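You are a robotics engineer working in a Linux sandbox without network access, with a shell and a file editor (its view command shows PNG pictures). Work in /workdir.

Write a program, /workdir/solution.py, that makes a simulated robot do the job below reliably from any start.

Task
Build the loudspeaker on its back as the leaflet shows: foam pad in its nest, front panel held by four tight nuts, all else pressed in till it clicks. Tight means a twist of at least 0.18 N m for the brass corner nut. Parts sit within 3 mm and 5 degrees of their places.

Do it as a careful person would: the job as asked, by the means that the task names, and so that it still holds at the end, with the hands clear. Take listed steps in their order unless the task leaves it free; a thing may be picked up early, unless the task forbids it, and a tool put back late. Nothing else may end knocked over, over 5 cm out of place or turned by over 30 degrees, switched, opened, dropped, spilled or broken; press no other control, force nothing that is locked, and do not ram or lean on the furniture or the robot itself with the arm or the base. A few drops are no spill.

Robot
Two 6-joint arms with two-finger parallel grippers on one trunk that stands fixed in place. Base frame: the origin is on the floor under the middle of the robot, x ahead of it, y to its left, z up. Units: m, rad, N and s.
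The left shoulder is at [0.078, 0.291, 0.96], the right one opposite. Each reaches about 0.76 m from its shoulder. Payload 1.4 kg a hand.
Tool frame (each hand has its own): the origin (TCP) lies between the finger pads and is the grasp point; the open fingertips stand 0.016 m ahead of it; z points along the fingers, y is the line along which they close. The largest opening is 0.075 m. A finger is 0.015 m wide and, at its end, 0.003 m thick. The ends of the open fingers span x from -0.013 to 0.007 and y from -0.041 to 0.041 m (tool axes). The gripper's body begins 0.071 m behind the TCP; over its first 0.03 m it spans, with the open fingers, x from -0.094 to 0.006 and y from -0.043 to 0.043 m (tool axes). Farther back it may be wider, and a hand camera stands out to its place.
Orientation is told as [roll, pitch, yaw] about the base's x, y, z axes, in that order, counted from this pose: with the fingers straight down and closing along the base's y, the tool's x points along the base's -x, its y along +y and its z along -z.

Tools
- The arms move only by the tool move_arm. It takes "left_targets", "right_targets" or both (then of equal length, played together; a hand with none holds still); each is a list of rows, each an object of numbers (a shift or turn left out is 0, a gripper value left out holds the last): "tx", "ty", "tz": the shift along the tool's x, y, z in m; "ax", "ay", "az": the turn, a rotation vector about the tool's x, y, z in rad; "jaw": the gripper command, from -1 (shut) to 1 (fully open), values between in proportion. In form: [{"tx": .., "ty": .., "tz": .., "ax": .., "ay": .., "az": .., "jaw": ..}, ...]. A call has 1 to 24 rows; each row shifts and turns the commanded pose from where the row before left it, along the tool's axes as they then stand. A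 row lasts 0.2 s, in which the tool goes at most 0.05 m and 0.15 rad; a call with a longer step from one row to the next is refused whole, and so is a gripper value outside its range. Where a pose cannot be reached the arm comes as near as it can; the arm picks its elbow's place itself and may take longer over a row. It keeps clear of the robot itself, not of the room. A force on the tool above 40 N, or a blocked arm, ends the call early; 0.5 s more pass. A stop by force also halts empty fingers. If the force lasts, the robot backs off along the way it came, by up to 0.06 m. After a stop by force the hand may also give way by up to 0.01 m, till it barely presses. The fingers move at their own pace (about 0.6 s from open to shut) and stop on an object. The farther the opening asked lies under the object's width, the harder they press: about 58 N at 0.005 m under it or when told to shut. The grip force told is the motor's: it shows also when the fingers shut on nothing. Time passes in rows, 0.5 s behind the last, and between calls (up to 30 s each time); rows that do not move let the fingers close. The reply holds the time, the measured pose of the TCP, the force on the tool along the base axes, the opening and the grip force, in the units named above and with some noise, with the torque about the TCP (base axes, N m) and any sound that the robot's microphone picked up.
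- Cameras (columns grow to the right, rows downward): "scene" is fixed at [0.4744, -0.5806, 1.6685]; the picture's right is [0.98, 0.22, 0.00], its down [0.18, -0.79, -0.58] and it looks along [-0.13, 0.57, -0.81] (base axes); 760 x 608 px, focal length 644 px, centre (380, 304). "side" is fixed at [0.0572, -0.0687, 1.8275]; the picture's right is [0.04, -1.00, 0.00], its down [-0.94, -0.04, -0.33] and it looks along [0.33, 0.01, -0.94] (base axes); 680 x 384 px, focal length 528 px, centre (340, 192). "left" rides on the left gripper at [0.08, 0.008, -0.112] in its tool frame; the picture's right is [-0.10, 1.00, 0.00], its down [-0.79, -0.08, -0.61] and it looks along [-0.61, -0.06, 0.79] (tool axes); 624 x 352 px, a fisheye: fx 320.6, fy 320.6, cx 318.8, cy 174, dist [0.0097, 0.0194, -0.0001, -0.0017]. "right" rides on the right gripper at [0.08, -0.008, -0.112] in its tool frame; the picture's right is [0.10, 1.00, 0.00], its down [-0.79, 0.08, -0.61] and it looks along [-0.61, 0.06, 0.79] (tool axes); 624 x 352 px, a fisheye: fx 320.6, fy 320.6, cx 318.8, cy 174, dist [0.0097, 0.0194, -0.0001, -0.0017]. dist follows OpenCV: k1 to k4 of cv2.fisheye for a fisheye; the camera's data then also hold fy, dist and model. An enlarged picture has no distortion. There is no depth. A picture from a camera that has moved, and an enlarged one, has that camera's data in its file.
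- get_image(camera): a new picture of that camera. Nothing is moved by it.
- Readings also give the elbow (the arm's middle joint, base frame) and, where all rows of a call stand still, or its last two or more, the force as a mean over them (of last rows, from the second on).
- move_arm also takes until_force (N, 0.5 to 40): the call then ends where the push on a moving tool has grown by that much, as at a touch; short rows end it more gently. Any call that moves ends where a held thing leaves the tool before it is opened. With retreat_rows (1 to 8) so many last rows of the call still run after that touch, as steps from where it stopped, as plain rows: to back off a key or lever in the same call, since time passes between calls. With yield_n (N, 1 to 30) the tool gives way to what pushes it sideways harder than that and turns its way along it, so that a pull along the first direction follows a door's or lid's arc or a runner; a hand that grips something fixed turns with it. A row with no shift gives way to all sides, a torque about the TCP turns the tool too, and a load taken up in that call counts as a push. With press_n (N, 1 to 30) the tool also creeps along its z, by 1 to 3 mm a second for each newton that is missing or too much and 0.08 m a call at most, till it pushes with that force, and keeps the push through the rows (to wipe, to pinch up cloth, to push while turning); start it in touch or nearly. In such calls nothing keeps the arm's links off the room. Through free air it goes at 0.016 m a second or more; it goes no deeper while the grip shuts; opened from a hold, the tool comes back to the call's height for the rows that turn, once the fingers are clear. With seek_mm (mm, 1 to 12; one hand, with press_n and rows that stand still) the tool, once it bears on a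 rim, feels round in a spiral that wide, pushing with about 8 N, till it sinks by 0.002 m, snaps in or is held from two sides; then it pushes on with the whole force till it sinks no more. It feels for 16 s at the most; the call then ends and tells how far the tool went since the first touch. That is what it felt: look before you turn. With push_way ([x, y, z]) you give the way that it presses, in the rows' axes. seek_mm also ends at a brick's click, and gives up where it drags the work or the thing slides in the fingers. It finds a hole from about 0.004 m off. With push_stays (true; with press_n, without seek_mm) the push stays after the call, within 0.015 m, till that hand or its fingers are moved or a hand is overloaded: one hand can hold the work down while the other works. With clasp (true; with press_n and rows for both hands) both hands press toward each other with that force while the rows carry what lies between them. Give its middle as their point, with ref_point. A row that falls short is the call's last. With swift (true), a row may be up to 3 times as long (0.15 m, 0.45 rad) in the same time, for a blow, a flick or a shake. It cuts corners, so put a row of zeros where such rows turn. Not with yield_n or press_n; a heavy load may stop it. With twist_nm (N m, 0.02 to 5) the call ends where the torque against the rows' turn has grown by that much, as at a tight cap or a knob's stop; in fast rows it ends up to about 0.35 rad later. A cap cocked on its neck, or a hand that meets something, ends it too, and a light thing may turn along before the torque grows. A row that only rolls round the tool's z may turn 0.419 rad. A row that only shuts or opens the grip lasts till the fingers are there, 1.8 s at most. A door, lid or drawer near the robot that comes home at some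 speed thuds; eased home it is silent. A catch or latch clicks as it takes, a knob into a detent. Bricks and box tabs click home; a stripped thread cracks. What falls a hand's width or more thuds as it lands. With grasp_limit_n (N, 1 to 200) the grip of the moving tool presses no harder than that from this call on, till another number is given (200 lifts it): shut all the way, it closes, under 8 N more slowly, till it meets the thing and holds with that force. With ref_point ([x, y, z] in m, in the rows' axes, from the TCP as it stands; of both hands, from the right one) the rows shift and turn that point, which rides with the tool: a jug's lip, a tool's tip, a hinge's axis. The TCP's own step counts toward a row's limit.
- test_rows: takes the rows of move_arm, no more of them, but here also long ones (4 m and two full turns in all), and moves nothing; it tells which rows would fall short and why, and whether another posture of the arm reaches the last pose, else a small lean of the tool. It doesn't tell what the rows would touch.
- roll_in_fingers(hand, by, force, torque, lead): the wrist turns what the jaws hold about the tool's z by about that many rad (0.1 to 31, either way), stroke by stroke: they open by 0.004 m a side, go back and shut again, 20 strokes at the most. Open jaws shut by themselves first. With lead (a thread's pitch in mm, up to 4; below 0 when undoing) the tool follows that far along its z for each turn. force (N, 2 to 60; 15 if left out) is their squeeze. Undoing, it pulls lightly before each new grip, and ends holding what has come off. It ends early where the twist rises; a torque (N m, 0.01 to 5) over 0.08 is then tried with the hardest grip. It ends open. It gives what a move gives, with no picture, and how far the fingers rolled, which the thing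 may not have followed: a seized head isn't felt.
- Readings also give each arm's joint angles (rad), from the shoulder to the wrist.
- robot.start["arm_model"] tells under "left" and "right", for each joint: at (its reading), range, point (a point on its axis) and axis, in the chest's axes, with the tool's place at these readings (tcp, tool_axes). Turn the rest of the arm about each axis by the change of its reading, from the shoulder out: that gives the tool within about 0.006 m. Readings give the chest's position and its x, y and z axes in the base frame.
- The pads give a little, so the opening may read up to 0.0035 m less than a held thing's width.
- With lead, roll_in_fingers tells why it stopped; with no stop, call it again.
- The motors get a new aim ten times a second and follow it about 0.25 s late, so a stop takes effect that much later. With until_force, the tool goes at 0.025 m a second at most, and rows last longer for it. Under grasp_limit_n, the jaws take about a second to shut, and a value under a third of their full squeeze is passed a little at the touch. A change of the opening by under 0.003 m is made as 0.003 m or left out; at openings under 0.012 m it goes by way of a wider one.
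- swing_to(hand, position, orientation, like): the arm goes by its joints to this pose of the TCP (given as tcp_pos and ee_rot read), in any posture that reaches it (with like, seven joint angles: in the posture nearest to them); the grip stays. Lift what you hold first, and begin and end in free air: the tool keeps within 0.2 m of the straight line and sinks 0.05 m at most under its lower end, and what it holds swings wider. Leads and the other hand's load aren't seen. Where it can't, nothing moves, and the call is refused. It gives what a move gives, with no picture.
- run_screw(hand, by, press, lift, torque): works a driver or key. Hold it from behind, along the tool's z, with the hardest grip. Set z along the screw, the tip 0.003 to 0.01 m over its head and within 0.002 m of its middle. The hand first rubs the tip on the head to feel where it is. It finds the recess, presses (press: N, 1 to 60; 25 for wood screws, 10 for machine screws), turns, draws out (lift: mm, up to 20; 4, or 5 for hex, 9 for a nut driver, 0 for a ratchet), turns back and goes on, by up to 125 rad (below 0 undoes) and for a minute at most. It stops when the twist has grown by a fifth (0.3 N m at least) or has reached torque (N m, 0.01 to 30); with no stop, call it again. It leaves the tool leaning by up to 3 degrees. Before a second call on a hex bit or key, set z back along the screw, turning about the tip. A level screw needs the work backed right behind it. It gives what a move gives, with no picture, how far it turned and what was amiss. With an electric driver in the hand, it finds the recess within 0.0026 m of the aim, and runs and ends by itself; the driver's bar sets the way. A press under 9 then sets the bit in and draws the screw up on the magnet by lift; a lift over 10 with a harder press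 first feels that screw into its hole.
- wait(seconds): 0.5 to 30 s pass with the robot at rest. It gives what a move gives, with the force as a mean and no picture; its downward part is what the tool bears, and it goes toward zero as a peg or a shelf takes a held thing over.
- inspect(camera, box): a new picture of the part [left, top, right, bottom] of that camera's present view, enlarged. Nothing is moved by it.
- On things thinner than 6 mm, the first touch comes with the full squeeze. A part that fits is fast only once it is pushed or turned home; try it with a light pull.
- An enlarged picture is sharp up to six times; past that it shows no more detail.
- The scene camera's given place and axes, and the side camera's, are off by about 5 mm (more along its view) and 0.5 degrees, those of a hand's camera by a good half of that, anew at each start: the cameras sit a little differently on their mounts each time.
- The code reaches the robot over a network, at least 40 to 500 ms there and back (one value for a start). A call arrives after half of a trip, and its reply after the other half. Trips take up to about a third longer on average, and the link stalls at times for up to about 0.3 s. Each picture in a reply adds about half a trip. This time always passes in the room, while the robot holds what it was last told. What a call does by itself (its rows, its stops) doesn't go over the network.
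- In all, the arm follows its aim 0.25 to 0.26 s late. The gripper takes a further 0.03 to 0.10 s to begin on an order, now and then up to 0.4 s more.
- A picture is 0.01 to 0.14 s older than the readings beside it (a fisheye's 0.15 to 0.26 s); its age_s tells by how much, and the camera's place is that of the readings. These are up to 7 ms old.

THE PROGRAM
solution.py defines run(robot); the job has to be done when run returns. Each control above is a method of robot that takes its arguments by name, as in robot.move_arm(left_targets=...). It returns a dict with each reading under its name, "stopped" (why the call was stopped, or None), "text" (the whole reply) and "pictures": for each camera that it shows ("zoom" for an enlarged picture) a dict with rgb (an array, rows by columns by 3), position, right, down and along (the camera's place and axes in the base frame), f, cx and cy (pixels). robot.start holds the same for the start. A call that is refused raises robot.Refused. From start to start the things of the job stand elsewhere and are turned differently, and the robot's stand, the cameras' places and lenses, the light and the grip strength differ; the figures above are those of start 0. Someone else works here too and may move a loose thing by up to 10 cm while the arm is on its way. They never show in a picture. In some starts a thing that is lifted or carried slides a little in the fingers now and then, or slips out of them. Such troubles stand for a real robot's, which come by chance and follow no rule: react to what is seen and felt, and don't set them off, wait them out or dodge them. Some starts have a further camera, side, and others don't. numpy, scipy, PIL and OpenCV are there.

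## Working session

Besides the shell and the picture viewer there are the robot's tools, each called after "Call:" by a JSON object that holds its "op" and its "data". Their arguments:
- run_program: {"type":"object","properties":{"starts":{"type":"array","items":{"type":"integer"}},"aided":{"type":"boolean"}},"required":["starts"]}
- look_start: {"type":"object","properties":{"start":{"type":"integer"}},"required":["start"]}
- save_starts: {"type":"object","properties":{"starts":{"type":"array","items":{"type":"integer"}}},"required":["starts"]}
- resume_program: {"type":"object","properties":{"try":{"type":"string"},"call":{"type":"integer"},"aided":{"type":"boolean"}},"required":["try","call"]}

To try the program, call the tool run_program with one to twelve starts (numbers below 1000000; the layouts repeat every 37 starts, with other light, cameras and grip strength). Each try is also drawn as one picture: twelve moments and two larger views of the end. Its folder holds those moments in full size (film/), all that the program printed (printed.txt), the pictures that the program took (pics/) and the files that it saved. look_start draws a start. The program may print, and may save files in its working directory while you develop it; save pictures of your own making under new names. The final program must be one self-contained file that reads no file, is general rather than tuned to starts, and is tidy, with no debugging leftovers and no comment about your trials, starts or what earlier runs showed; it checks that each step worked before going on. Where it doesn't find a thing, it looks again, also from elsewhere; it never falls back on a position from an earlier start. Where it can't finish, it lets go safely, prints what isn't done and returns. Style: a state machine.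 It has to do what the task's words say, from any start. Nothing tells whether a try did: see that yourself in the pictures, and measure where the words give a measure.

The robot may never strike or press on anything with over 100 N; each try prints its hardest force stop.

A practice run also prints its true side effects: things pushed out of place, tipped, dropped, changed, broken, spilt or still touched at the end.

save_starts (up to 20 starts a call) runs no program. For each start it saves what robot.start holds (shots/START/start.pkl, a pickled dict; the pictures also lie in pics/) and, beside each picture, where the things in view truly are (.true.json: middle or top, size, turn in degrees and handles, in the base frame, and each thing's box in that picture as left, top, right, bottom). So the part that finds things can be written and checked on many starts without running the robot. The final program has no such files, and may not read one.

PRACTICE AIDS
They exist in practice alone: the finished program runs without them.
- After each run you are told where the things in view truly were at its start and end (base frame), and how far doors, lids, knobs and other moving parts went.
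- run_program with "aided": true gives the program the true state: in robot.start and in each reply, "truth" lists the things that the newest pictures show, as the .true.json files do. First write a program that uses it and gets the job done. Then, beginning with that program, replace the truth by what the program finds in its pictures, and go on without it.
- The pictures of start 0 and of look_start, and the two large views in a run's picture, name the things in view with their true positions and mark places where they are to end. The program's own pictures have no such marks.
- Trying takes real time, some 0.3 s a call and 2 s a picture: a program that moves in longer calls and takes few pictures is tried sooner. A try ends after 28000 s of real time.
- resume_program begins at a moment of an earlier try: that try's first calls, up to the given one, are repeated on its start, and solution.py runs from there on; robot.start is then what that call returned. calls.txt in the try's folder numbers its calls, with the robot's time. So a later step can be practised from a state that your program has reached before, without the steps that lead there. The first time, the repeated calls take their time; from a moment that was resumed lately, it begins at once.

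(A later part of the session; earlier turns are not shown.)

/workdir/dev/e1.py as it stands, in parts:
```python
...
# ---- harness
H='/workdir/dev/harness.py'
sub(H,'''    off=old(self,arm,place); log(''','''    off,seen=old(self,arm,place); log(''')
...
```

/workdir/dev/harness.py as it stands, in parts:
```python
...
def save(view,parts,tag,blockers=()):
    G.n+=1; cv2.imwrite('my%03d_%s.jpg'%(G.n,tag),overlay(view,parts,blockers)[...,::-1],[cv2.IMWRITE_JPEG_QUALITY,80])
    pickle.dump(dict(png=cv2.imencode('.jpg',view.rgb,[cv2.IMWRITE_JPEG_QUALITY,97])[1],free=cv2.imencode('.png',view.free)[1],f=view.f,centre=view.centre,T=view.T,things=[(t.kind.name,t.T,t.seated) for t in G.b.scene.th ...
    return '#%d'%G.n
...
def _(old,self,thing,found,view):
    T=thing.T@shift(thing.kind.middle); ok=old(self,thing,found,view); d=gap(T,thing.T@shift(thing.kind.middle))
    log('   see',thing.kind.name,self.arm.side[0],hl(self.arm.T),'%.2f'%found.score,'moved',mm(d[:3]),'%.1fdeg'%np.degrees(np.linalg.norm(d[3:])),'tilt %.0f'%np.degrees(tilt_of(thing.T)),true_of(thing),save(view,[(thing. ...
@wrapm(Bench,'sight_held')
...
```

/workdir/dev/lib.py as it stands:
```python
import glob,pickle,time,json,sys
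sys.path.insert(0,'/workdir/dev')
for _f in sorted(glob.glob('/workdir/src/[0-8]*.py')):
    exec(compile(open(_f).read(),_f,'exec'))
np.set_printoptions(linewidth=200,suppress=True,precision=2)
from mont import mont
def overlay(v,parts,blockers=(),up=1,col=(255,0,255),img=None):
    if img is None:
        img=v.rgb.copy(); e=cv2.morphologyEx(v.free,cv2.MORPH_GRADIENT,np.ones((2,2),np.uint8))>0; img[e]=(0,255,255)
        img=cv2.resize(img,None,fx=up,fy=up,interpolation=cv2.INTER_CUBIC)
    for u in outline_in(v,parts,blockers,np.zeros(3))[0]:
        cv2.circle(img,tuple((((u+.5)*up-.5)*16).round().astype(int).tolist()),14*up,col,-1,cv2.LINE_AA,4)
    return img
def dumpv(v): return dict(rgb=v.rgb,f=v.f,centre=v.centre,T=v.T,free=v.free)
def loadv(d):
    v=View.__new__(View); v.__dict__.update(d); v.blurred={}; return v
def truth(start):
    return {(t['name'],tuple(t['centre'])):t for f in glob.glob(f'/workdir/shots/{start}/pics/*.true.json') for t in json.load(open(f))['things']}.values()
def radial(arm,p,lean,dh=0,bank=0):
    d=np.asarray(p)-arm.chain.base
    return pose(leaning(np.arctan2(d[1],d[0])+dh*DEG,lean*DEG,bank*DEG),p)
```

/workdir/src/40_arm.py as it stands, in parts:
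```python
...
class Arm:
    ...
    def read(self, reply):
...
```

```bash
cd /workdir && sed -n 270,520p src/70_builder.py; cat src/90_main.py
```

```text
        arm.trim(tip, seat[:3, 3] + kind.entry * Z, 0.0005, self.hand_for(seat)[:3, :3] if kind.turns else None, (0.002, 0.006))
        arm.lower(tip, moved(arm.T, tip)[2] - seat[2, 3] - max(kind.entry - 0.0045, -0.0005))
        self.work_in(seat, max(kind.entry - 0.0035, 0.0035 if kind.short else 0.002), 24)

    def peck_in(self, arm, seat):
        """Sets a small part down on its seat, sees how far off it is, and sets it down anew till it drops in."""
        kind, tip, entry = self.thing.kind, arm.H[:3, 3], self.thing.kind.entry
        q, move, sight = arm.q, seat[:3, 3] + entry * Z - moved(arm.T, tip), unit(seat[:3, 3] - moved(arm.T, arm.eye))
        doubts = np.array([unit(np.cross(Z, sight)), unit(sight * [1, 1, 0]) / max(-sight[2], 0.4)])
        doubts *= 0.0003 if kind.name == "nut" else 0.0006
        unseen = 0
        for count in range(14):
            q = q + arm.fine_step(tip, move, None)[0]
            arm.touch_down(q, tip)
            off, seen = self.bench.sight_landing(arm, self.step.seat[:3, 3] + entry * Z)
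            if np.linalg.norm((moved(arm.T, tip) - seat[:3, 3])[:2]) > 0.008:
                break
            if off[2] < -0.0028:
                return
            unseen = 0 if seen else unseen + 1
            if unseen > 1 and kind.name == "nut":
                self.step.deliveries += 2
                raise Trouble("the nut has turned in the fingers")
            wish = np.sqrt(max(count - 2, 0) / 2) * np.array([np.cos(2.4 * count), np.sin(2.4 * count)]) @ doubts
            move = (wish - off) * [1, 1, 0]
            move = unit(move) * (min(0.7 * np.linalg.norm(move), 0.002) if count else min(np.linalg.norm(move), 0.004))
        raise Trouble(f"the {kind.name} does not go in")

    def send_home(self, arm, seat):
        kind = self.thing.kind
        arm.glide(self.hand_for(shift(0, 0, kind.short) @ seat), pace=0.15, free=False)
        self.work_in(seat, kind.short + 0.0025, 12)
        if not kind.short:
            self.bear_on(arm, arm.H[:3, 3], PRESS_FORCES if kind.clicks else (3,))

    def sight_seat(self, arm):
        if arm.held:
            self.bench.sight_held(arm)
        return self.bench.sight_cabinet(arm, self.seat[:3, 3]) @ self.step.seat

    def work_in(self, seat, height, rubs):
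        """Rubs the held part to and fro over its seat, in a widening spiral, till it has sunk to that height."""
        arm, kind, tip, drag = self.move.arm, self.thing.kind, self.move.arm.H[:3, 3], 0.2
        for count in range(rubs):
            here = moved(arm.T, tip)
            if here[2] - seat[2, 3] < height or self.clicked:
                return
            move = (seat[:3, 3] - here + turn(Z * 2.4 * count) @ X * 0.0005 * np.sqrt(count)) * [1, 1, 0]
            move += 0.001 * unit(move)
            angle = gap(arm.T, self.hand_for(seat))[5] + 0.0004 / kind.reach * (count % 3 - 1) if kind.turns else None
            force = 2 + count % 4 // 3 * 2
            arm.rub(tip, move, angle, force, drag * force)
            drag = np.clip(drag + 50 * (here + move - moved(arm.T, tip)) @ unit(move), 0, 0.8)
        raise Trouble(f"the {kind.name} does not go in")

    def bear_on(self, arm, point, forces):
        """Pushes down harder and harder, till the part clicks or the hand slides off."""
        start = moved(arm.T, point)
        for force in forces:
            if self.clicked or np.linalg.norm(moved(arm.T, point) - start) > 0.007 + self.thing.kind.short + 0.0007 * force:
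                break
            arm.push(point, force)
        arm.relax()

    def check(self):
        """A click tells that the part is home; without one, it is looked at."""
        bench, thing, kind = self.bench, self.thing, self.thing.kind
        if self.clicked:
            return self.done()
        arm, on_studs = bench.face(thing), thing is self.scene.panel
        seat = self.seat if on_studs else self.sight_seat(arm)
        if not bench.sight_resting(arm, thing, lift=0.003, tilt=0.03, perhaps=seat):
            return State.LOOK
        aside, above = np.linalg.norm((thing.middle - moved(seat, kind.middle))[:2]), thing.T[2, 3] - seat[2, 3]
        turned = min(np.linalg.norm(gap(T, thing.T)[3:]) for T in seat @ kind.spins()) if kind.turns else tilt_of(thing.T)
        aside -= 0.003 * on_studs
        if not kind.clicks and aside < 0.0025 and above < 0.0025 and turned < 3.5 * DEG and tilt_of(thing.T) < 0.003 / kind.reach:
            return self.done()
        pressable = aside < 0.004 and above < kind.entry + 0.002 and turned < 15 * DEG and thing.up >= 0
        return State.PRESS if pressable and self.step.presses < 3 else State.PLAN

    def press(self):
        """Presses the part home with the fingertips."""
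        thing, kind, before = self.thing, self.thing.kind, self.thing.T
        self.step.presses += 1
        arm, T = plan_press(self.scene, self.bench.arms, thing)
        self.bench.travel(arm, shift(0, 0, 0.015) @ T, kind.press.opening)
        if not self.bench.sight_resting(arm, thing) and self.step.presses > 2:
            return State.LOOK
        T = shift((thing.T - before)[:3, 3]) @ T
        arm.arrive(shift(0, 0, 0.004) @ T)
        arm.trim(FINGERTIP, moved(T, FINGERTIP), 0.0008, above=(0.002, 0.004), tries=3)
        arm.glide(shift(0, 0, min(self.seat[2, 3] - thing.T[2, 3], 0)) @ T, pace=0.15, free=False)
        self.bear_on(arm, FINGERTIP, PRESS_FORCES if kind.clicks else (3, 6))
        arm.rise(0.03)
        return State.CHECK

    def done(self):
        self.thing.T, self.thing.seated = self.seat, True
        self.steps.pop(0)
        return State.CHOOSE

    def put_nut(self, height):
        self.thing.T = shift(0, 0, height) @ self.seat

    def sight_nut(self, arm):
        """Where the nut's seat is as this arm sees it, and how high the nut stands above it if it can be made out."""
        nut, height, view = self.thing, self.height, arm.look("normal", at=self.thing.middle)
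        seat = self.bench.sight_cabinet(arm, self.seat[:3, 3], view) @ self.step.seat
        self.put_nut(height)
        found = refine([view], nut.kind, shift(0, 0, height) @ seat, self.scene.parts(nut), 0.0005, 0.003)
        return seat[:3, 3], (found.T - seat)[2, 3] if found.score > SEEN else None

    def stance(self):
        """Plans the strokes on a nut, and tries one over it to see how the hand's place errs with its heading."""
        nut, step, sightings = self.thing, self.step, []
        self.put_nut(max(self.height, 0))
        stroke = plan_stroke(self.scene, self.bench.arms, nut, self.seat)
        for heading in (stroke.last, stroke.middle, stroke.first):
            self.bench.travel(stroke.arm, on_nut(stroke, nut.T[:3, 3] + 0.01 * Z, heading), NUT_OPENING)
            sightings.append(self.sight_nut(stroke.arm))
        seats, heights = np.array([seat for seat, _ in sightings]), [height for _, height in sightings if height is not None]
        if heights:
            self.put_nut(np.median(heights))
        elif not step.strokes:
            raise Lost("the nut is not on its stud")
        step.stroke = stroke._replace(seat=self.seat[:3, 3], drift=seats - seats[-1])
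        return State.SCREW if self.height < FREE_THREAD + 0.003 or step.strokes > 3 else State.PLAN

    def to_nut(self, heading):
        """Has the open fingers stand round the nut at a heading."""
        stroke = self.step.stroke
        T = on_nut(stroke, self.seat[:3, 3] + max(self.height, 0) * Z, heading)
        miss = gap(stroke.arm.T, T)
        if np.linalg.norm(miss[:3]) > 0.009 or np.linalg.norm(miss[3:]) > 0.2:
            self.bench.travel(stroke.arm, shift(0, 0, 0.008) @ T, NUT_OPENING)
            stroke.arm.arrive(T)

    def grip_nut(self, base, heading, grip):
        nut, arm = self.thing, self.step.stroke.arm
        arm.trim(np.zeros(3), on_nut(self.step.stroke, base, heading)[:3, 3], 0.0012, tries=3)
        arm.set_opening(0.013, grasp_limit_n=grip)
        nut.misses = 0 if 0.017 < arm.opening < 0.026 else nut.misses + 1
        if nut.misses:
            raise (Trouble if nut.misses == 1 else Lost)("the fingers missed the nut")

    def off_nut(self, arm):
        arm.relax()
        arm.set_opening(NUT_OPENING)
        arm.rise(0.022)

    def screw(self):
        """Runs the nut down by one stroke with a light grip, and feels whether it bears on the panel."""
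        step, stroke, arm, height = self.step, self.step.stroke, self.step.stroke.arm, self.height
        self.to_nut(stroke.first)
        base = self.sight_seat(arm)[:3, 3] + max(height, 0) * Z
        self.put_nut(height)
        if np.linalg.norm(self.seat[:3, 3] - stroke.seat) > 0.005:
            return State.STANCE
        self.grip_nut(base, stroke.first, RUNNING_GRIP)
        twist = SEATING_TWIST + 0.04 * step.false_stops
        try:
            arm.play(arm.sweep(nut_arc(stroke, base, stroke.first, stroke.last), push=2 if height > 0.004 else 0.5),
                     pace=2.5, swift=True, twist_nm=twist)
            bears = arm.torque[2] > twist or height < -0.0007
        except OutOfReach:
            raise
        except Stopped:
            bears = True
        heading = heading_of(arm.T, stroke.middle)
        self.put_nut(height - (stroke.first - heading) / (2 * np.pi) * PITCH)
        step.strokes += 1
        if bears:
            self.off_nut(arm)
            return State.TIGHTEN
        back = arm.sweep(nut_arc(stroke, base, heading, stroke.first, hop=0.004))
        arm.play([arm.q + arm.lead(STILL)] + back, rest=2, pace=2.5, opening=NUT_OPENING, swift=True)
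        return State.SCREW

    def tighten(self):
        """Turns the nut on in small steps with the full grip, till it stands the twist."""
        stroke, arm = self.step.stroke, self.step.stroke.arm
        heading, twist = min(stroke.first, stroke.middle + 50 * DEG), 0.0
        self.step.false_stops += 1
        self.to_nut(heading)
        seat, height = self.sight_nut(arm)
        self.put_nut(max(self.height if height is None else height, 0))
        if height is not None and height > 0.0035:
            return State.SCREW
        base = seat - drift_at(stroke, heading)
        self.grip_nut(base, heading, 200)
        grip = inv(on_nut(stroke, base, heading)) @ arm.T
        while twist < TIGHT_TWIST and heading > stroke.last:
            step = np.clip((TIGHT_TWIST + 0.05 - twist) / NUT_STIFFNESS, 2 * DEG, 10 * DEG)
            arm.play(arm.sweep(on_nut(stroke, base, heading - step * np.array([0, 1])) @ grip)[1:], rest=2, pace=0.6)
            heading, twist = heading - step, arm.torque[2]
        holds = twist >= TIGHT_TWIST and arm.opening > 0.017
        self.off_nut(arm)
        return self.done() if holds else State.TIGHTEN if twist > SEATING_TWIST else State.SCREW

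    def recover(self):
        """Backs the hand off after a trouble, and finds the state to go on from."""
        bench, arm, trouble, step = self.bench, self.bench.arm, self.trouble, self.step
        print(f"{step.name}: {trouble}")
        arm.read(bench.link("wait", seconds=1))
        if isinstance(trouble, OutOfReach):
            arm.barred.append(bench.goal)
        if arm.held and (self.clicked or arm.opening < 0.5 * self.move.width):
            arm.held.T = self.scene.dropped(arm.held.kind, arm.T @ arm.H)
            arm.held, arm.calibration.load = None, 0.0
        arm.relax()
        if not arm.held:
            arm.set_opening(arm.opening + 0.012, grasp_limit_n=200)
        arm.rise(0.03)
        if not self.surveyed:
            step.troubles += 3
            return State.SURVEY
        if arm.held:
            if not self.final or step.deliveries > 2 or isinstance(trouble, OutOfReach):
                self.move, self.final = self.move._replace(place=self.move.pick), False
            return State.INSERT if self.final else State.SET_DOWN
        if self.thing not in self.scene.things or self.thing.seated:
            return State.CHOOSE
        if step.clicks is not None and self.off_axis < 0.005 and not isinstance(trouble, Lost):
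            return State.STANCE if step.name == "nut" else State.CHECK
        if self.state in (State.LOOK, State.PICK, State.SET_DOWN) and isinstance(trouble, (Stopped, Lost)):
            step.last_seen = self.thing.middle
            return State.SEARCH
        return State.LOOK

    def finish(self):
        """Lets go of what is still held, takes the hands clear and tells what is not done."""
        for arm in self.bench.arms:
            with suppress(Exception):
                if arm.held:
                    self.move = self.move._replace(place=self.move.pick)
                    self.set_down()
            with suppress(Exception):
                self.bench.park(arm)
        if self.steps:
            print(f"Not done: {', '.join(step.name for step in self.steps)} ({self.trouble})")
        else:
            print("The loudspeaker is built.")
        return State.DONE


def run(robot):
    Builder(robot).run()
```

```bash
cd /workdir && cat src/60_plan.py
```

```text
# ---------------------------------------------------------------- planning

SPARE_OPENINGS = (0.022, 0.011)
REGRASP_COST, PICK_LIFT = 4.0, 0.042
Stand = namedtuple("Stand", "T opening")
Move = namedtuple("Move", "cost arm G width pick place")
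Stroke = namedtuple("Stroke", "arm seat lean bank first middle last drift", defaults=(0, 0, 0, np.zeros((3, 3))))


def awkwardness(arm, relief, poses, opening, lift, floor=0.0015):
    """What it costs to have the hand at each pose: infinite where it cannot be, or cannot come straight down."""
    cost = np.full(len(poses), np.inf)
    allowed = poses[:, 2, 2] < -0.45
    for T in arm.barred:
        allowed &= ((np.linalg.norm((poses - T)[:, :3, 3], axis=1) > 0.05)
                    | (np.linalg.norm((poses - T)[:, :3, :3], axis=(1, 2)) > 0.5))
    index = np.flatnonzero(allowed)
    if len(index):
        room = np.minimum(*(arm.calibration.rough_joints(shift(0, 0, up) @ poses[index])[1] for up in (0, lift)))
        index, room = index[room > 0.04], room[room > 0.04]
    if len(index):
        clear, above = relief.clearance(poses[index], hand_points(opening))
        lean = np.arccos(np.minimum(-poses[index, 2, 2], 1))
        blind = relief.clearance(poses[index], np.linspace(arm.eye, FINGERTIP, 20)[6:-3])[0] < 0.002
        cost[index] = np.where((clear > 0.0018) & (above > floor),
                               (0.005 / np.maximum(clear, 1e-4)) ** 2 + 0.1 / room + (lean / 0.6) ** 2 + 5 * blind, np.inf)
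    return cost


def stands(arm, relief, kind, grasps, T, lift):
    """For each grasp of a part at T: the least cost, with the hand's pose and opening at that cost."""
    poses = T @ kind.spins()[None] @ grasps.G[:, None]
    cost, opening = np.full(poses.shape[:2], np.inf), np.zeros(poses.shape[:2])
    skew = np.abs(poses[..., 2, 1])
    for width in np.unique(grasps.width):
        for extra, spare in enumerate(SPARE_OPENINGS):
            rows = (grasps.width == width)[:, None] & (skew < 0.4) & (cost > 1.5)
            wide = min(width + spare, MAX_OPENING)
            now = awkwardness(arm, relief, poses[rows], wide, lift) + 0.6 * extra + (skew[rows] / 0.3) ** 2
            opening[rows] = np.where(now < cost[rows], wide, opening[rows])
            cost[rows] = np.minimum(now, cost[rows])
    best = np.arange(len(cost)), cost.argmin(1)
    return cost[best], poses[best], opening[best]


def route(arm, relief, goal, points):
    """Three legs of joint aims that lead to the goal: up, across and down, as low as is safe."""
    ends = arm.q, goal
    heights = [arm.calibration.true(q, STILL)[2, 3] for q in ends]
    for level in np.arange(min(heights), 1.14, 0.015):
        rises = [max(level - z, 0) for z in heights]
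        tops = [arm.lifted(q, rise) for q, rise in zip(ends, rises)]
        line = np.linspace(*tops, 3 + int(np.abs(tops[1] - tops[0]).max() / 0.04))
        poses = np.array([arm.calibration.true(q, STILL) for q in line]) @ arm.grip_frame
        clear, above = relief.clearance(poses, points)
        far = np.linalg.norm(poses[-1, :3, 3] - poses[0, :3, 3]) + 0.1 * np.abs(tops[1] - tops[0]).max()
        if clear.min() > np.clip(0.25 * far, 0.004, 0.018) and above.min() > np.clip(0.6 * far, 0.004, 0.07):
            up, down = ([arm.lifted(q, rise * part) for part in (0, 0.25, 0.5, 0.75, 1)] if rise else []
                        for q, rise in zip(ends, rises))
            return up[1:], [tops[1]], down[-2::-1]
    raise Trouble("no free way for the hand")


def viewpoint(scene, arms, point, far=1.0, facing=None):
    """An arm and a pose from which its camera shows a point well; with `facing`, from about that side."""
    R = leaning(*(grid(range(0, 360, 15), range(-10, 46, 9))[:, :2].T * DEG))
    poses = np.vstack([pose(R, point - R @ np.array(place) * far * MM)
                       for place in ((0, 0, 55), (15, 0, 80), (30, 0, 115), (30, 0, 160))])
    relief, blockers, options = scene.relief(), [scene.cabinet.part, scene.panel.part, scene.trunk], []
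    for arm in arms:
        eyes = poses[:, :3, :3] @ arm.eye + poses[:, :3, 3]
        towards = unit(eyes - point)
        cost = (awkwardness(arm, relief, poses, MAX_OPENING, 0, 0.048) + 25 * np.linalg.norm(eyes - point, axis=1)
                + np.linalg.norm(arm.chain.base - point) + (-4 * towards[:, 2] if facing is None else -9 * towards @ facing))
        index = np.flatnonzero(np.isfinite(cost))
        index = index[relief.clearance(poses[index], hand_points(MAX_OPENING))[0] > 0.012]
        for i in index[np.argsort(cost[index])][:150]:
            hidden = 1 - clear_of(eyes[i], point + 0.018 * around(6), [], blockers).mean()
            options.append((cost[i] + 12 * hidden, arm, poses[i]))
    if not options:
        raise NoWay("no place to look from")
    return min(options, key=lambda option: option[0])[1:]


def free_spots(scene, relief, arms, kind):
    """Level places with room to set a part down, a few handy ones for each arm and for both."""
    spots = moved(scene.board, grid(range(-130, 131, 10), range(-440, 451, 10)) * MM)
    spots[:, 2] = scene.ground(spots, scene.cabinet.kind)
    rings = np.vstack([r * around(12) for r in np.arange(0, 0.075, 0.008)])
    points = spots[:, None] + rings
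    level = (np.abs(relief.height(points, 1) - spots[:, 2:]) < 0.002) & (points[..., 0] > scene.board[0, 3] - 0.155)
    free = np.where(level, 0.08, np.linalg.norm(rings, axis=1)).min(1)
    roomy = free > np.abs(kind.corners[:, :2]).max(0).min() + 0.008
    spots, free = spots[roomy], free[roomy]
    reach = np.array([np.linalg.norm((spots - arm.chain.base)[:, :2], axis=1) for arm in arms])
    chosen = []
    for worth in [free - 0.4 * np.abs(r - 0.33) for r in reach for _ in range(2)] + [0.5 * free - reach.max(0)] * 3:
        for other in chosen:
            worth = np.where(np.linalg.norm(spots - other, axis=1) < 0.04, -np.inf, worth)
        if len(worth) and np.isfinite(worth.max()):
            chosen.append(spots[worth.argmax()])
    return chosen + [moved(scene.panel.T, np.array([40, 0, FACE - RIM]) * MM)] * (kind.name in ("crossover", "foam"))


def restings(scene, relief, kind, spots):
    """The poses in which a part has room to stand or lie on the spots."""
    yaws = spin(np.arange(8) * 45 * DEG)
    poses = list(yaws[:8 // kind.turns] if kind.turns else yaws[:1])
    if kind.lying:
        T = pose(turn(Y * kind.lying)) @ shift(-kind.middle)
        poses += list(yaws @ shift(-Z * moved(T, kind.corners)[:, 2].min()) @ T)
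    placed = [(shift(spot) @ T, moved(T, kind.skin) + spot, spot[2]) for spot in spots for T in poses]
    return [T for T, skin, z in placed if relief.height(skin, 3).max() < z + 0.002 < scene.ground(skin, kind).min() + 0.004]


def plan_move(scene, arms, thing, seat):
    """The first move of the cheapest way to bring a part to its seat, and whether that move ends there.

    The part is set down in between if need be. Without a seat it is only put out of the way.
    """
    kind, relief, crowded = thing.kind, scene.relief(thing), scene.relief()

    def table(T, up=PICK_LIFT, relief=relief):
        return [stands(arm, relief, kind, kind.grasps, T, up) for arm in arms]

    def best(a, b):
        options = []
        for arm, here, there in zip(arms, a, b):
            cost = here[0] + there[0] + kind.grasps.cost
            g = cost.argmin()
            options.append(Move(cost[g], arm, kind.grasps.G[g], kind.grasps.width[g],
                                Stand(here[1][g], here[2][g]), Stand(there[1][g], there[2][g])))
        return min(options, key=lambda move: move.cost)

    start, total, first, final = table(thing.T, relief=crowded), np.inf, None, True
    if seat is not None:
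        goal = table(shift(0, 0, kind.short) @ seat, kind.entry - kind.short + kind.hover)
        first = best(start, goal)
        total = first.cost
    if total > 3 * REGRASP_COST:
        places = restings(scene, relief, kind, free_spots(scene, crowded if seat is None else relief, arms, kind))
        stops = [table(T) for T in places if T[2, 2] > 0.9]
        onward = [REGRASP_COST + (0 if seat is None else best(stop, goal).cost) for stop in stops]
        for attempt in range(3):
            for stop, rest in zip(stops, onward):
                move = best(start, stop)
                if move.cost + rest < total:
                    total, first, final = move.cost + rest, move, False
            if total < (5 + 2 * attempt) * REGRASP_COST or attempt == 2:
                break
            between = stops + [table(T) for T in places if attempt and T[2, 2] < 0.9]
            onward = [min((best(stop, later).cost + rest + REGRASP_COST for later, rest in zip(stops, onward)), default=np.inf)
                      for stop in between]
            stops = between
    if not np.isfinite(total):
        raise NoWay(f"no way to take the {kind.name} to its place")
    return first, final


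def pinched(thing, G, hand):
    """The pose that a part takes when the pads shut on it at the grasp G: square between them, and in their middle."""
    T, across = thing.T, hand[:3, 1]
    if thing.kind.turns:
        own = min((T @ thing.kind.spins() @ G), key=lambda grasp: np.linalg.norm(gap(grasp, hand)[3:]))
    else:
        own = T @ spin(np.arctan2(*(T[:3, :3].T @ across)[1::-1]) - np.pi / 2) @ G
    angle = wrap(heading_of(hand, 0) - heading_of(own, 0))
    return shift(own[:3, 3] + across * (across @ (hand - own)[:3, 3])) @ spin(angle) @ shift(-own[:3, 3]) @ T


def plan_press(scene, arms, thing):
    """An arm and the pose in which its fingertips stand on a part to press it home."""
    kind = thing.kind
    heading, lean = grid(range(0, 360, 10), range(0, 51, 5))[:, :2].T * DEG
    R, points = leaning(heading, lean), moved(thing.T, kind.press.point) + kind.press.ahead * leaning(heading, np.pi / 2)[..., 2]
    poses, relief = pose(R, points - R @ FINGERTIP), scene.relief(thing)
    costs = [awkwardness(arm, relief, poses, kind.press.opening, 0.02) for arm in arms]
    arm, cost = min(zip(arms, costs), key=lambda option: option[1].min())
    if not np.isfinite(cost.min()):
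        raise Trouble(f"no way to press the {kind.name}")
    return arm, poses[cost.argmin()]


def berth(scene, arms):
    """The place for the cabinet from which its far studs are in easy reach."""
    studs = moved(scene.board, np.c_[STUDS, np.zeros(4)] * MM)
    reach = np.min([np.linalg.norm((studs - arm.chain.base)[:, :2], axis=1) for arm in arms], 0).max()
    return moved(scene.board, -X * np.clip(reach - 0.515, 0, 0.08))


def in_the_way(scene, move):
    """The loose parts that the cabinet would run into on a move along its length."""
    swept = inv(shift(move / 2) @ scene.cabinet.T)
    half = np.array([0.112 + np.linalg.norm(move) / 2, 0.069])
    skins = {thing: moved(swept @ thing.T, thing.kind.skin) for thing in scene.things if not thing.seated}
    return [thing for thing, skin in skins.items() if skin[:, 2].min() < 0.005 and (np.abs(skin[:, :2]) < half).all(1).any()]


def plan_slide(scene, arms, move):
    """An arm, its stand astride the cabinet's near end, and the gap that the fingers leave there on each side."""
    x, z, width = (-94.5, FACE - 10, 31) if scene.panel.seated else (-104.7, RIM - 12, 10.4)
    grasps, cabinet, options = pinches([(x, 0, z)], (90, -90), range(-30, 31, 5), width), scene.cabinet, []
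    for arm in arms:
        cost, poses, openings = stands(arm, scene.relief(), cabinet.kind, grasps, cabinet.T, PICK_LIFT)
        cost += awkwardness(arm, scene.relief(*scene.assembly), shift(move) @ poses, openings.max(), PICK_LIFT) + grasps.cost
        options.append((cost.min(), arm, Stand(poses[cost.argmin()], openings[cost.argmin()])))
    cost, arm, stand = min(options, key=lambda option: option[0])
    if not np.isfinite(cost):
        raise NoWay("no way to slide the cabinet")
    return arm, stand, (stand.opening - width * MM) / 2


NUT_OPENING = 0.05


def drift_at(stroke, heading):
    """How much farther off the hand sees the nut at a heading than at the stroke's first."""
    return np.stack([np.interp(heading, (stroke.last, stroke.middle, stroke.first), axis) for axis in stroke.drift.T], -1)


def on_nut(stroke, base, heading):
    """The hand's pose at a nut whose underside has its middle at `base`."""
    R = leaning(heading, stroke.lean, stroke.bank)
    pad = np.array([np.interp(stroke.lean, (0, 0.7), (0, 1.5)), 0, 11]) * MM
    tips = FINGERTIP - pad + np.outer((1, -1), Y) * 0.014
    return pose(R, base + drift_at(stroke, heading) + Z * (0.003 - (R[..., 2, :] @ tips.T).min()) - R @ pad)


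def nut_arc(stroke, base, first, last, hop=0.0):
    """Poses of the hand round a nut, one for each row, rising by `hop` in between."""
    parts = np.linspace(0, 1, 2 + int(abs(last - first) / np.interp(stroke.lean, (0, 0.6), (14 * DEG, 10 * DEG))))
    return shift(np.outer(hop * np.sin(np.pi * parts), Z)) @ on_nut(stroke, base, first + (last - first) * parts)


def plan_stroke(scene, arms, nut, seat):
    """The arm, the slant of the hand and the range of headings that turn a nut farthest at one go."""
    relief, options = scene.relief(nut), []
    for arm in arms:
        towards = seat[:3, 3] - arm.chain.base
        headings = np.arctan2(towards[1], towards[0]) + np.arange(150, -151, -5) * DEG
        for lean, bank, _ in grid(range(0, 46, 5), (0, -10, 10)):
            stroke = Stroke(arm, seat[:3, 3], lean * DEG, bank * DEG)
            poses = on_nut(stroke, seat[:3, 3], headings)
            fine = np.isfinite(awkwardness(arm, relief, poses, NUT_OPENING, 0.015, 0))
            fine &= arm.calibration.rough_joints(poses)[1] > 0.1
            bounds = np.flatnonzero(np.diff(np.r_[0, fine, 0])).reshape(-1, 2)
            for first, end in bounds:
                span = min(headings[first] - headings[end - 1], 210 * DEG)
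                middle = (headings[first] + headings[end - 1]) / 2
                options.append((span * (1 - lean / 130 - abs(bank) / 30),
                                stroke._replace(first=middle + span / 2, middle=middle, last=middle - span / 2)))
    worth, stroke = max(options, key=lambda option: option[0], default=(0, None))
    if worth < 10 * DEG:
        raise Trouble("no way to turn the nut")
    return stroke
```

```bash
cd /workdir && cat src/55_find.py
```

```text
# ---------------------------------------------------------------- finding things in pictures

BINS, UNSEEN, OUTLINE_ERROR = 8, 0.25, 0.15 * MM
# Colours as log(red / green) and log(blue / green), with their spread.
GREY, BLUE, DARK_GREEN = (0.02, -0.03, 0.11), (-0.4, 0.55, 0.3), (-0.85, -0.6, 0.3)
BRASS, YELLOW, PALE_YELLOW = (0.17, -0.85, 0.28), (0.12, -0.9, 0.17), (0.07, -0.59, 0.12)
GLARE, WOOD, GROUND = (0.02, -0.2, 0.14), (0.25, -0.5, 0.25), [(-0.27, -0.28, 0.12), (0.42, -0.65, 0.2)]
# What a part shows, however it is turned: rings (radius and height in mm) and the colours to be seen there.
LOOKS = {"crossover": [(19, 4, [DARK_GREEN, GREY]), (10, 4, [DARK_GREEN, GREY]), (26, 4, [DARK_GREEN])],
         "capacitor": [(3, 8, [BLUE])], "foam": [(17, 22, [PALE_YELLOW])], "panel": [(60, 23, [GREY])],
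         "nut": [(7, 10, [BRASS, PALE_YELLOW, GLARE])], "tube": [(7, 14, [GREY])], "tweeter": [(16, 20, [GREY])],
         "woofer": [(25, 42, [YELLOW]), (45, 44, [GREY])], "ring": [(46.5, 8, [GREY])],
         "cabinet": [(45, 10, [WOOD, GREY])]}


def hue(rgb):
    rgb = rgb.astype(np.float32) + 6
    return np.log(rgb[..., [0, 2]] / rgb[..., [1]])


def edge_field(view):
    """For each direction and pixel: how plainly an edge with that normal passes within a pixel."""
    image = view.level(1)
    gx, gy = (cv2.Sobel(image, cv2.CV_32F, *order) / 4 for order in ((1, 0), (0, 1)))
    xx, yy, xy = (gx * gx).sum(2), (gy * gy).sum(2), (gx * gy).sum(2)
    contrast = (xx + yy) / (cv2.blur(np.linalg.norm(image, axis=2), (5, 5)) + 60) ** 2
    strength, angle = contrast / (contrast + 0.1 ** 2), np.arctan2(2 * xy, xx - yy) / 2
    field = np.array([strength * np.cos(angle - k * np.pi / BINS) ** 12 for k in range(BINS)], np.float32)
    for layer in field:
        layer[:] = np.maximum(layer - cv2.blur(layer, (9, 9)) / 2, 0)
        layer[:] = cv2.GaussianBlur(cv2.dilate(layer, np.ones((3, 3))), (0, 0), 1)
    field[:, view.free == 0] = field[:, [0, -1]] = field[:, :, [0, -1]] = UNSEEN
    return field


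def agreement(view, field, parts, offsets, blockers=(), spacing=5):
    """How well the parts' outlines lie on edges, for each offset of the parts."""
    points, tangents = outlines(view, parts, spacing)
    seen = clear_of(view.eye, points, parts, blockers)
    if seen.sum() < 8:
        return np.full(len(offsets), UNSEEN)
    points, tangents = points[seen], tangents[seen]
    dx, dy = (view.project(points + 1e-4 * tangents) - view.project(points)).T
    bins = np.round(np.arctan2(dx, -dy) / np.pi * BINS).astype(int) % BINS
    a, b = (((points - view.eye) @ view.T[:3, :3]).T.astype(np.float32), (offsets @ view.T[:3, :3]).T.astype(np.float32))
    scale = np.float32(view.f) / np.maximum(a[2] + b[2][:, None], 0.01)
    u, v = (np.clip((a[k] + b[k][:, None]) * scale + np.float32(view.centre[k] + 0.5), 0, field.shape[2 - k] - 1).astype(int)
            for k in (0, 1))
    return field[bins, v, u].mean(1)


def find_board(views, kinds, tilt):
    """The pose of the board with the cabinet and the panel on it, and how well it fits the best view."""
    def parts(T):
        return [(board_shape(), T), (kinds["cabinet"].shape, T), (kinds["panel"].shape, T @ shift(np.array(PANEL_REST) * MM))]

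    middle, best = np.array([0.43, 0, 0.77]), (0.0, None)
    offsets = grid(np.arange(-0.2, 0.2, 0.01), np.arange(-0.22, 0.22, 0.01), (-0.04, -0.02, 0, 0.02, 0.04))
    for view in views:
        small = view.cut(middle, 0.7, 0.005)
        field = edge_field(small)
        turned = [shift(middle) @ spin(yaw * DEG) for yaw in range(-24, 25, 3)]
        worth = np.array([agreement(small, field, parts(T), offsets, spacing=6) for T in turned])
        for _ in range(3):
            i, j = np.unravel_index(worth.argmax(), worth.shape)
            worth[:, np.linalg.norm(offsets - offsets[j], axis=1) < 0.045] = 0
            T = shift(offsets[j]) @ turned[i]
            found = fit([view], parts(T), T[:3, 3], spreads(np.diag([0.008, 0.008, 0.015]), np.diag([tilt, tilt, 0.03])))
            T = found.move @ T
            if found.count > 100 and found.score > best[0]:
                best = found.score, shift(T[:3, 3]) @ spin(yaw_of(T))
        view.blurred.clear()
    return best


def likeness(views, kind, spots, blockers, on_board, on_panel):
    """For each spot: how plainly the views show the part's colours there, and the board, table or pale panel round about."""
    total, seen, rings = np.zeros(len(spots)), np.full(len(spots), 0.5), LOOKS[kind.name]
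    for view in views:
        index = np.flatnonzero(unhidden(view, spots + rings[0][1] * MM * Z, [], blockers))
        image = cv2.GaussianBlur(view.rgb, (0, 0), 1)
        colours, light = hue(image), np.log(image.mean(2) + 6)
        if on_board[index].sum() > 200:
            cast = np.median(sampled(colours, view.project(spots[index[on_board[index]]])[None])[0], 0) - GROUND[0][:2]
            colours -= cast * (np.abs(cast).max() < 0.22)

        def like(hues):
            return np.max([np.exp(-0.5 * ((colours - np.float32(h[:2])) ** 2).sum(2) / h[2] ** 2) for h in hues], 0)

        def ring(radius, height):
            pixels = view.project(spots[index, None] + (radius * around(8) + height * Z) * MM)
            return tuple(np.moveaxis(np.clip(pixels[..., ::-1] + 0.5, 0, np.array(light.shape) - 1).astype(int), -1, 0))

        likes, inner, outer = [like(hues) for _, _, hues in rings], ring(*rings[0][:2]), ring(kind.reach / MM + 16, 0)
        own = np.prod([some[ring(*r[:2])].mean(1) for some, r in zip(likes, rings)], 0) ** (1 / len(rings))
        darker = np.clip((np.median(light[outer], 1) - np.median(light[inner], 1)) / 0.5, 0, 0.6)
        apart = np.maximum(own - 0.7 * np.median(likes[0][outer], 1), 0) * np.minimum(like(GROUND)[outer].mean(1) / 0.5, 1)
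        total[index] += np.where(on_panel[index], own * darker, apart)
        seen[index] += 1
    return total / seen


def rests(kind, tilted):
    """The ways in which a part may rest, turned about its middle."""
    count = int(2 * np.pi * np.linalg.norm(kind.corners - kind.middle, axis=1).max() / 0.006)
    yaws = spin(np.arange(count) * 2 * np.pi / count)
    standing = yaws[:count // kind.turns + 1] if kind.turns else yaws[:1]
    if tilted:
        tilts = [pose(turn(axis * angle * DEG)) for axis in around(8) for angle in ((18,) if kind.turns else (18, 38))]
        poses = [tilt @ T for tilt in tilts for T in standing]
        lying = (kind.lying - 18 * DEG, kind.lying + 18 * DEG)
    else:
        poses, lying = list(standing) + [pose(turn(X * np.pi))] * (kind.name == "tube"), (kind.lying,)
    if kind.lying:
        poses += [T @ pose(turn(Y * angle)) for T in yaws for angle in lying]
    return [T @ shift(-kind.middle) for T in poses]


Sighting = namedtuple("Sighting", "T score")


def refine(views, kind, T, blockers, size, lift=0.0007, tilt=0.01):
    """Fits a part near a pose, within about these spreads."""
    middle = moved(T, kind.middle)
    twists = spreads(np.diag([size, size, lift]), np.diag([tilt, tilt, min(size / kind.reach, 0.15)]))
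    found = fit([view.cut(middle, kind.size + 4 * size + 0.004) for view in views], [(kind.shape, T)], middle, twists, blockers)
    return Sighting(found.move @ T, min(found.score, 1.6 * found.weakest) if found.count > 20 else 0.0)


def track(view, thing, blockers, pivot, shifts, turns):
    """Fits a part that may have moved by these spreads (one in each row) or, if that fits plainly better, by more."""
    part = view.cut(thing.middle, thing.kind.size + 0.025)
    near, far = (fit([part], [thing.part], pivot, spreads(scale * shifts, scale * turns), blockers) for scale in (1, 4))
    found, scale = (far, 4) if far.score > near.score + 0.05 and far.count > 0.8 * near.count else (near, 1)
    # A part's apparent size tells its distance only roughly, so what was known before counts along the line of sight.
    sight, firmness = thing.middle - view.eye, np.linalg.inv(scale ** 2 * shifts.T @ shifts)
    step = moved(found.move, pivot) - pivot
    back = sight @ firmness @ step / (sight @ firmness @ sight + (thing.kind.size / OUTLINE_ERROR) ** 2)
    return Sighting(shift(-back * sight) @ found.move @ thing.T, found.score if found.count > 15 else 0.0)


def shows_blue(view, kind, T, blockers):
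    """Whether the capacitor's blue sleeve is to be seen at this pose."""
    points = moved(T, kind.middle + 0.87 * (kind.corners - kind.middle))
    blue = hue(sampled(view.level(1), view.project(points)[None]))[0, :, 1] > 0.08
    seen = unhidden(view, points, [], blockers)
    return (blue & seen).sum() >= 0.1 * seen.sum()


def silver_end(view, capacitor, blockers):
    """Evidence that the capacitor's top end is the silver one (above 0) or the plain blue one (below 0)."""
    evidence = 0.0
    for sign, z in ((1, 32), (-1, 0)):
        points = moved(capacitor.T, (np.vstack([2 * around(4), 4 * around(8)]) + z * Z) * MM)
        facing = sign * capacitor.T[:3, 2] @ unit(view.eye - points.mean(0))
        if facing > 0.5 and unhidden(view, points, [], blockers).mean() > 0.9:
            blue = np.median(hue(sampled(view.level(1), view.project(points)[None])) @ (-0.5, 1))
            evidence += sign * min(2.5 * (facing - 0.45), 1) * np.clip((0.07 - blue) / 0.12, -1, 1)
    return evidence


def locate(views, scene, kind, spot, blockers, enough=0.6, tilts=(False, True)):
    """The best pose of a part that rests near a spot, however it is turned."""
    radius = min(0.009 + 0.3 * kind.size, 0.03)
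    small = [view.cut(spot + 0.015 * Z, kind.size + radius + 0.006, 0.0008) for view in views]
    fields = [edge_field(view) for view in small]
    steps = np.arange(-radius, radius + 1e-4, 0.002)
    offsets, best = grid(steps, steps), Sighting(None, 0.0)
    for tilted in tilts:
        poses = [scene.dropped(kind, shift(spot) @ T, tilted) for T in rests(kind, tilted)]
        worth = np.array([sum(agreement(view, field, [(kind.shape, T)], offsets, blockers)
                              for view, field in zip(small, fields)) for T in poses])
        for i in np.argsort(-worth.max(1))[:3]:
            T = scene.dropped(kind, shift(offsets[worth[i].argmax()]) @ poses[i], tilted)
            found = [refine(views, kind, T, blockers, 0.002, 0.0007 if True in tilts else 0.0015)]
            if True in tilts:
                loose = refine(views, kind, found[0].T, blockers, 0.002, 0.004, 0.15)
                found.append(loose._replace(score=loose.score - 0.04))
            best = max(best, *found, key=lambda sighting: sighting.score)
        if best.score > enough:
            break
    return best


def best_views(views, spot, blockers, count):
    """The views from different places that show most of the surroundings of a spot, the sharpest first."""
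    points, chosen = spot + 0.012 * Z + 0.022 * around(8), []
    worth = [unhidden(view, points, [], blockers).mean() ** 3 * min(view.f / np.linalg.norm(view.eye - spot), 2000)
             * unit(view.eye - spot)[2] for view in views]
    for i in np.argsort(worth)[::-1]:
        if worth[i] > 100 and all(np.linalg.norm(views[i].eye - other.eye) > 0.03 for other in chosen):
            chosen.append(views[i])
    return chosen[:count]


def distinct(kind, sightings):
    """The sightings of different parts, the likeliest first."""
    kept = []
    for sighting in sorted(sightings, key=lambda s: -s.score):
        if all(np.linalg.norm(moved(sighting.T, kind.middle) - moved(other.T, kind.middle)) > 0.018 for other in kept):
            kept.append(sighting)
    return kept


def search(views, scene, kind, wanted, others):
    """Looks all over the table for so many parts of a kind; the likeliest come first."""
    blockers = [thing.part for thing in others]
    spots = moved(scene.board, grid(np.arange(-0.26, 0.27, 0.005), np.arange(-0.56, 0.56, 0.005)))
    spots[:, 2] = scene.ground(spots, kind)
    relief = Relief(scene.board, blockers + [scene.leaflet])
    on_panel = (spots[:, 2] > scene.board[2, 3] + 0.02) & (kind is not scene.panel.kind)
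    free = (relief.height(spots, 3) < spots[:, 2] + 0.003) & ~(on_panel & (relief.height(spots) < spots[:, 2] - 0.003))
    free &= ~scene.in_wood(spots, kind)
    spots, found = spots[free], []
    colour = likeness(views, kind, spots, blockers, np.abs(spots[:, 2] - scene.board[2, 3]) < 0.001, on_panel[free])
    unsearched = colour.copy()
    for _ in range(3 * wanted + 6):
        spot = spots[unsearched.argmax()]
        chosen = best_views(views, spot, blockers, 3)
        if unsearched.max() < max(0.06, 0.2 * colour.max()):
            break
        unsearched[np.linalg.norm(spots - spot, axis=1) < max(0.014, kind.reach / 2)] = 0
        T, score = locate(chosen, scene, kind, spot, blockers, 0.35) if chosen else (None, 0)
        if score > 0.25 and not scene.in_wood(moved(T, kind.middle), kind):
            off = np.linalg.norm((spots - moved(T, kind.middle))[:, :2], axis=1)
            unsearched[off < kind.size] = 0
            found.append(Sighting(T, (score + colour[off < 0.007].max(initial=0)) / 2))
    return distinct(kind, found)
```

```bash
cd /workdir && python3 - <<'E'
s=open('dev/harness.py').read()
s=s.replace("save(view,[(thing.kind.shape,found.T)],thing.kind.name","save(view,[(thing.kind.shape,thing.T if found.T is None else found.T)],thing.kind.name")
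open('dev/harness.py','w').write(s)
E
head -70 runs/043_start15/log.txt | cut -c1-220; ls runs/043_start15 | head -40; cat dev/t4.py
```

```text
SURVEY crossover c0 t0 u0 r0
   board 0.85 (array([368.31,  -0.17, 771.94]), np.float64(-0.4712814911431138))
   cal left True [2.0 11.8 7.5 30.0 47.6 -35.7]
   cal left True [5.0 0.9 -0.2 1.2 -1.3 -2.9]
   cal left True [-0.6 -1.7 -2.1 -0.5 -3.7 -0.4]
   cal left True [2.3 1.0 -2.4 6.0 0.8 4.4]
   cal left True [5.9 -2.0 -0.8 -7.8 8.7 2.5]
   cal left True [1.7 -0.3 0.2 0.7 -1.3 5.2]
   cal left True [-0.2 -0.0 -0.0 2.6 4.7 4.0]
   cal left True [-3.2 0.7 1.6 1.9 27.9 1.6]
   cal left True [0.1 -1.0 -0.1 -3.8 -1.2 0.9]
   cal left True [0.6 -0.1 0.0 0.6 0.8 1.2]
   fingers left True [-2.4 3.6 0.6 1.1 1.0 -1.1]
   cal right True [-6.3 9.9 -0.2 37.9 -33.7 19.9]
   cal right True [0.4 -3.2 2.0 -6.6 2.6 0.5]
   cal right True [0.6 0.7 -0.4 -0.7 4.2 -0.5]
   cal right True [-0.2 0.2 -0.1 -1.1 -0.7 0.7]
   cal right True [1.2 0.9 0.4 3.4 2.4 -1.2]
   cal right True [-0.4 0.1 -0.0 0.4 0.9 -0.0]
   cal right True [0.1 -0.5 0.2 -1.5 0.4 -0.4]
   cal right True [-0.5 -0.1 -0.2 -2.9 2.9 1.4]
   cal right True [-0.4 0.2 0.4 2.8 -2.5 1.3]
   cal right False [0.0 0.0 0.0 0.0 0.0 0.0]
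   fingers right True [3.0 -1.4 -1.3 -0.9 0.1 0.5]
   search woofer 26 0.62[80.5 -160.1 32.0]
   search ring 26 0.61[80.5 -300.4 3.5] 0.31[132.7 -227.0 24.9] 0.25[105.7 166.4 31.3] 0.25[134.5 -66.6 24.1]
   search foam 26 0.79[75.6 325.5 14.2] 0.56[60.4 340.9 14.1] 0.26[132.3 337.4 25.0] 0.13[171.4 158.5 13.8]
   search crossover 26 0.41[-155.4 360.7 12.8]
   search tweeter 26 0.78[-27.9 -140.2 14.9]
   search tube 26 0.64[-47.4 -299.7 12.3] 0.56[-71.6 -387.2 8.9] 0.13[161.1 96.1 4.0]
   search capacitor 26 0.64[-39.6 293.1 8.2] 0.26[60.8 -19.7 21.9]
   search nut 26 0.70[-105.3 -130.4 4.7] 0.65[-104.4 -246.3 4.9] 0.64[-104.8 -188.6 4.7] 0.61[-107.0 -301.4 5.0] 0.34[67.0 27.3 20.2] 0.33[-29.0 -284.1 8.8]
   stock cpu 53
LOOK crossover c54 t72 u57 r320
   see crossover l -30/-10/-0 0.62 moved [-0.1 0.1 0.2] 0.5deg tilt 23 err [-2.5 -2.1 0.5] y21 t23 #1
PLAN crossover c56 t107 u58 r340
   plan failed no way to take the crossover to its place
LOOK crossover c56 t107 u60 r342
   see crossover l -30/-10/-0 0.62 moved [-0.1 0.1 0.1] 0.2deg tilt 23 err [-2.3 -2.2 0.4] y21 t23 #2
PLAN crossover c58 t111 u61 r346
   plan failed no way to take the crossover to its place
LOOK crossover c58 t111 u63 r348
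   see crossover l -30/-10/-1 0.62 moved [-0.2 -0.3 0.3] 0.2deg tilt 23 err [-2.1 -1.9 0.1] y21 t23 #3
PLAN crossover c60 t116 u65 r354
   plan failed no way to take the crossover to its place
LOOK crossover c60 t116 u66 r356
   see crossover l -30/-10/-0 0.63 moved [0.1 -0.0 0.2] 0.1deg tilt 23 err [-2.2 -1.8 -0.1] y21 t23 #4
PLAN crossover c62 t120 u67 r360
   plan failed no way to take the crossover to its place
LOOK crossover c62 t120 u69 r362
   see crossover l -30/-10/-0 0.63 moved [0.4 0.5 0.1] 0.1deg tilt 23 err [-2.6 -2.3 -0.2] y21 t23 #5
PLAN crossover c64 t125 u70 r367
   plan failed no way to take the crossover to its place
LOOK crossover c64 t125 u72 r369
   see crossover l -30/-9/0 0.61 moved [-0.5 0.6 -0.3] 0.1deg tilt 23 err [-2.1 -2.8 0.1] y21 t23 #6
PLAN crossover c66 t129 u73 r373
   plan failed no way to take the crossover to its place
LOOK crossover c66 t129 u75 r375
   see crossover l -30/-10/-0 0.62 moved [0.3 -0.5 0.1] 0.1deg tilt 23 err [-2.4 -2.3 0.0] y21 t23 #7
PLAN crossover c68 t134 u76 r380
   plan failed no way to take the crossover to its place
LOOK crossover c68 t134 u78 r382
   see crossover l -30/-10/-0 0.63 moved [-0.3 -0.6 0.0] 0.2deg tilt 23 err [-2.1 -1.8 0.0] y21 t23 #8
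PLAN crossover c70 t138 u79 r386
   plan failed no way to take the crossover to its place
LOOK crossover c70 t138 u81 r388
   see crossover l -30/-10/-0 0.63 moved [0.5 0.3 -0.2] 0.1deg tilt 23 err [-2.7 -2.1 0.2] y21 t23 #9
PLAN crossover c72 t143 u82 r392
   plan failed no way to take the crossover to its place
LOOK crossover c72 t143 u84 r394
calls.txt
ck0000.pkl
ck0054.pkl
ck0056.pkl
ck0058.pkl
ck0060.pkl
ck0062.pkl
ck0064.pkl
ck0066.pkl
ck0068.pkl
ck0070.pkl
ck0072.pkl
ck0074.pkl
ck0076.pkl
ck0078.pkl
ck0080.pkl
ck0082.pkl
ck0084.pkl
film
film.png
fixed.pkl
index.txt
log.txt
my001_crossover.jpg
my002_crossover.jpg
my003_crossover.jpg
my004_crossover.jpg
my005_crossover.jpg
my006_crossover.jpg
my007_crossover.jpg
my008_crossover.jpg
my009_crossover.jpg
my010_crossover.jpg
my011_crossover.jpg
my012_crossover.jpg
my013_crossover.jpg
my014_crossover.jpg
my015_crossover.jpg
pics
printed.txt
from lib import *
NAMES={'pad':'foam','board':'crossover'}
def hl(T):
    h=np.degrees(np.arctan2(-T[0,1],T[1,1])); f=spin(-h*DEG)[:3,:3]@T[:3,2]; return '%.0f/%.0f/%.0f'%(h,np.degrees(np.arctan2(f[0],-f[2])),np.degrees(np.arcsin(T[2,1])))
K=make_kinds()
class Fake:
    def __init__(s,st): s.start=st; s.arms=[]
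def setup(s):
    st=pickle.load(open(f'/workdir/shots/{s}/start.pkl','rb')); arms=[Arm(Fake(st),x) for x in('left','right')]; tr=list(truth(s))
    c=[t for t in tr if 'cabinet' in t['name']][0]['centre']; W=shift(c[0],c[1],.7705); S=Scene(K,W)
    for t in tr:
        n=t['name'].split()[-1]; n=NAMES.get(n,n)
        if n in K and n not in('cabinet','panel') and 'work' not in t['name']:
            k=K[n]; T=shift(t['centre'])@spin((t['yaw']+90)*DEG)@pose(turn(Y*t['tilt']*DEG))@shift(-k.middle)
            if t['tilt']>45: T=shift(t['centre'])@spin((t['yaw'])*DEG)@pose(turn(Y*t['tilt']*DEG))@shift(-k.middle)
            S.things.append(Thing(k,T))
    return arms,S,W
if __name__=='__main__':
  for s in map(int,sys.argv[1:]):
    arms,S,W=setup(s)
    out=[]; t0=time.time()
    for n,seat in LEAFLET:
        mv=X*((S.board[:3,3] if n=='woofer' else berth(S,arms))-S.cabinet.T[:3,3])
        if np.linalg.norm(mv)>.03 and in_the_way(S,mv): out.append('B:'+in_the_way(S,mv)[0].kind.name[:3])
        elif n!='ring' and np.linalg.norm(mv)>.03:
            try: a,st,g=plan_slide(S,arms,mv); out.append('SLIDE %.0f %s %s %.0f'%(mv[0]*1000,a.side[0],hl(st.T),g*1000)); S.move_assembly(shift(mv)@S.cabinet.T)
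            except Trouble: out.append('!!slide')
        seat=S.cabinet.T@shift(np.array(seat)*MM); L=S.loose(n)
        if not L: out.append(n[:3]+' none'); continue
        t=L[0]; txt=''
        try:
            viewpoint(S,arms,t.middle)
            for i in range(5):
                m,fin=plan_move(S,arms,t,seat); txt+=m.arm.side[0]+'%.0f'%m.cost; t.T=m.place.T@inv(m.G)
                if fin: break
        except Trouble as e: txt+='!!'+str(e)[:8]
        t.T=seat; t.seated=True
        try:
            if n=='nut': txt+=' '+hl(m.place.T); k=plan_stroke(S,arms,t,seat); txt+='[%s %.0f/%.0f %.0f]'%(k.arm.side[0],k.lean/DEG,k.bank/DEG,(k.first-k.last)/DEG)
            else: plan_press(S,arms,t)
        except Trouble as e: txt+='!P'
        out.append(n[:2]+' '+txt)
    print(s,np.round(W[:2,3],2),*out,'%.0fs'%(time.time()-t0),flush=True)
```

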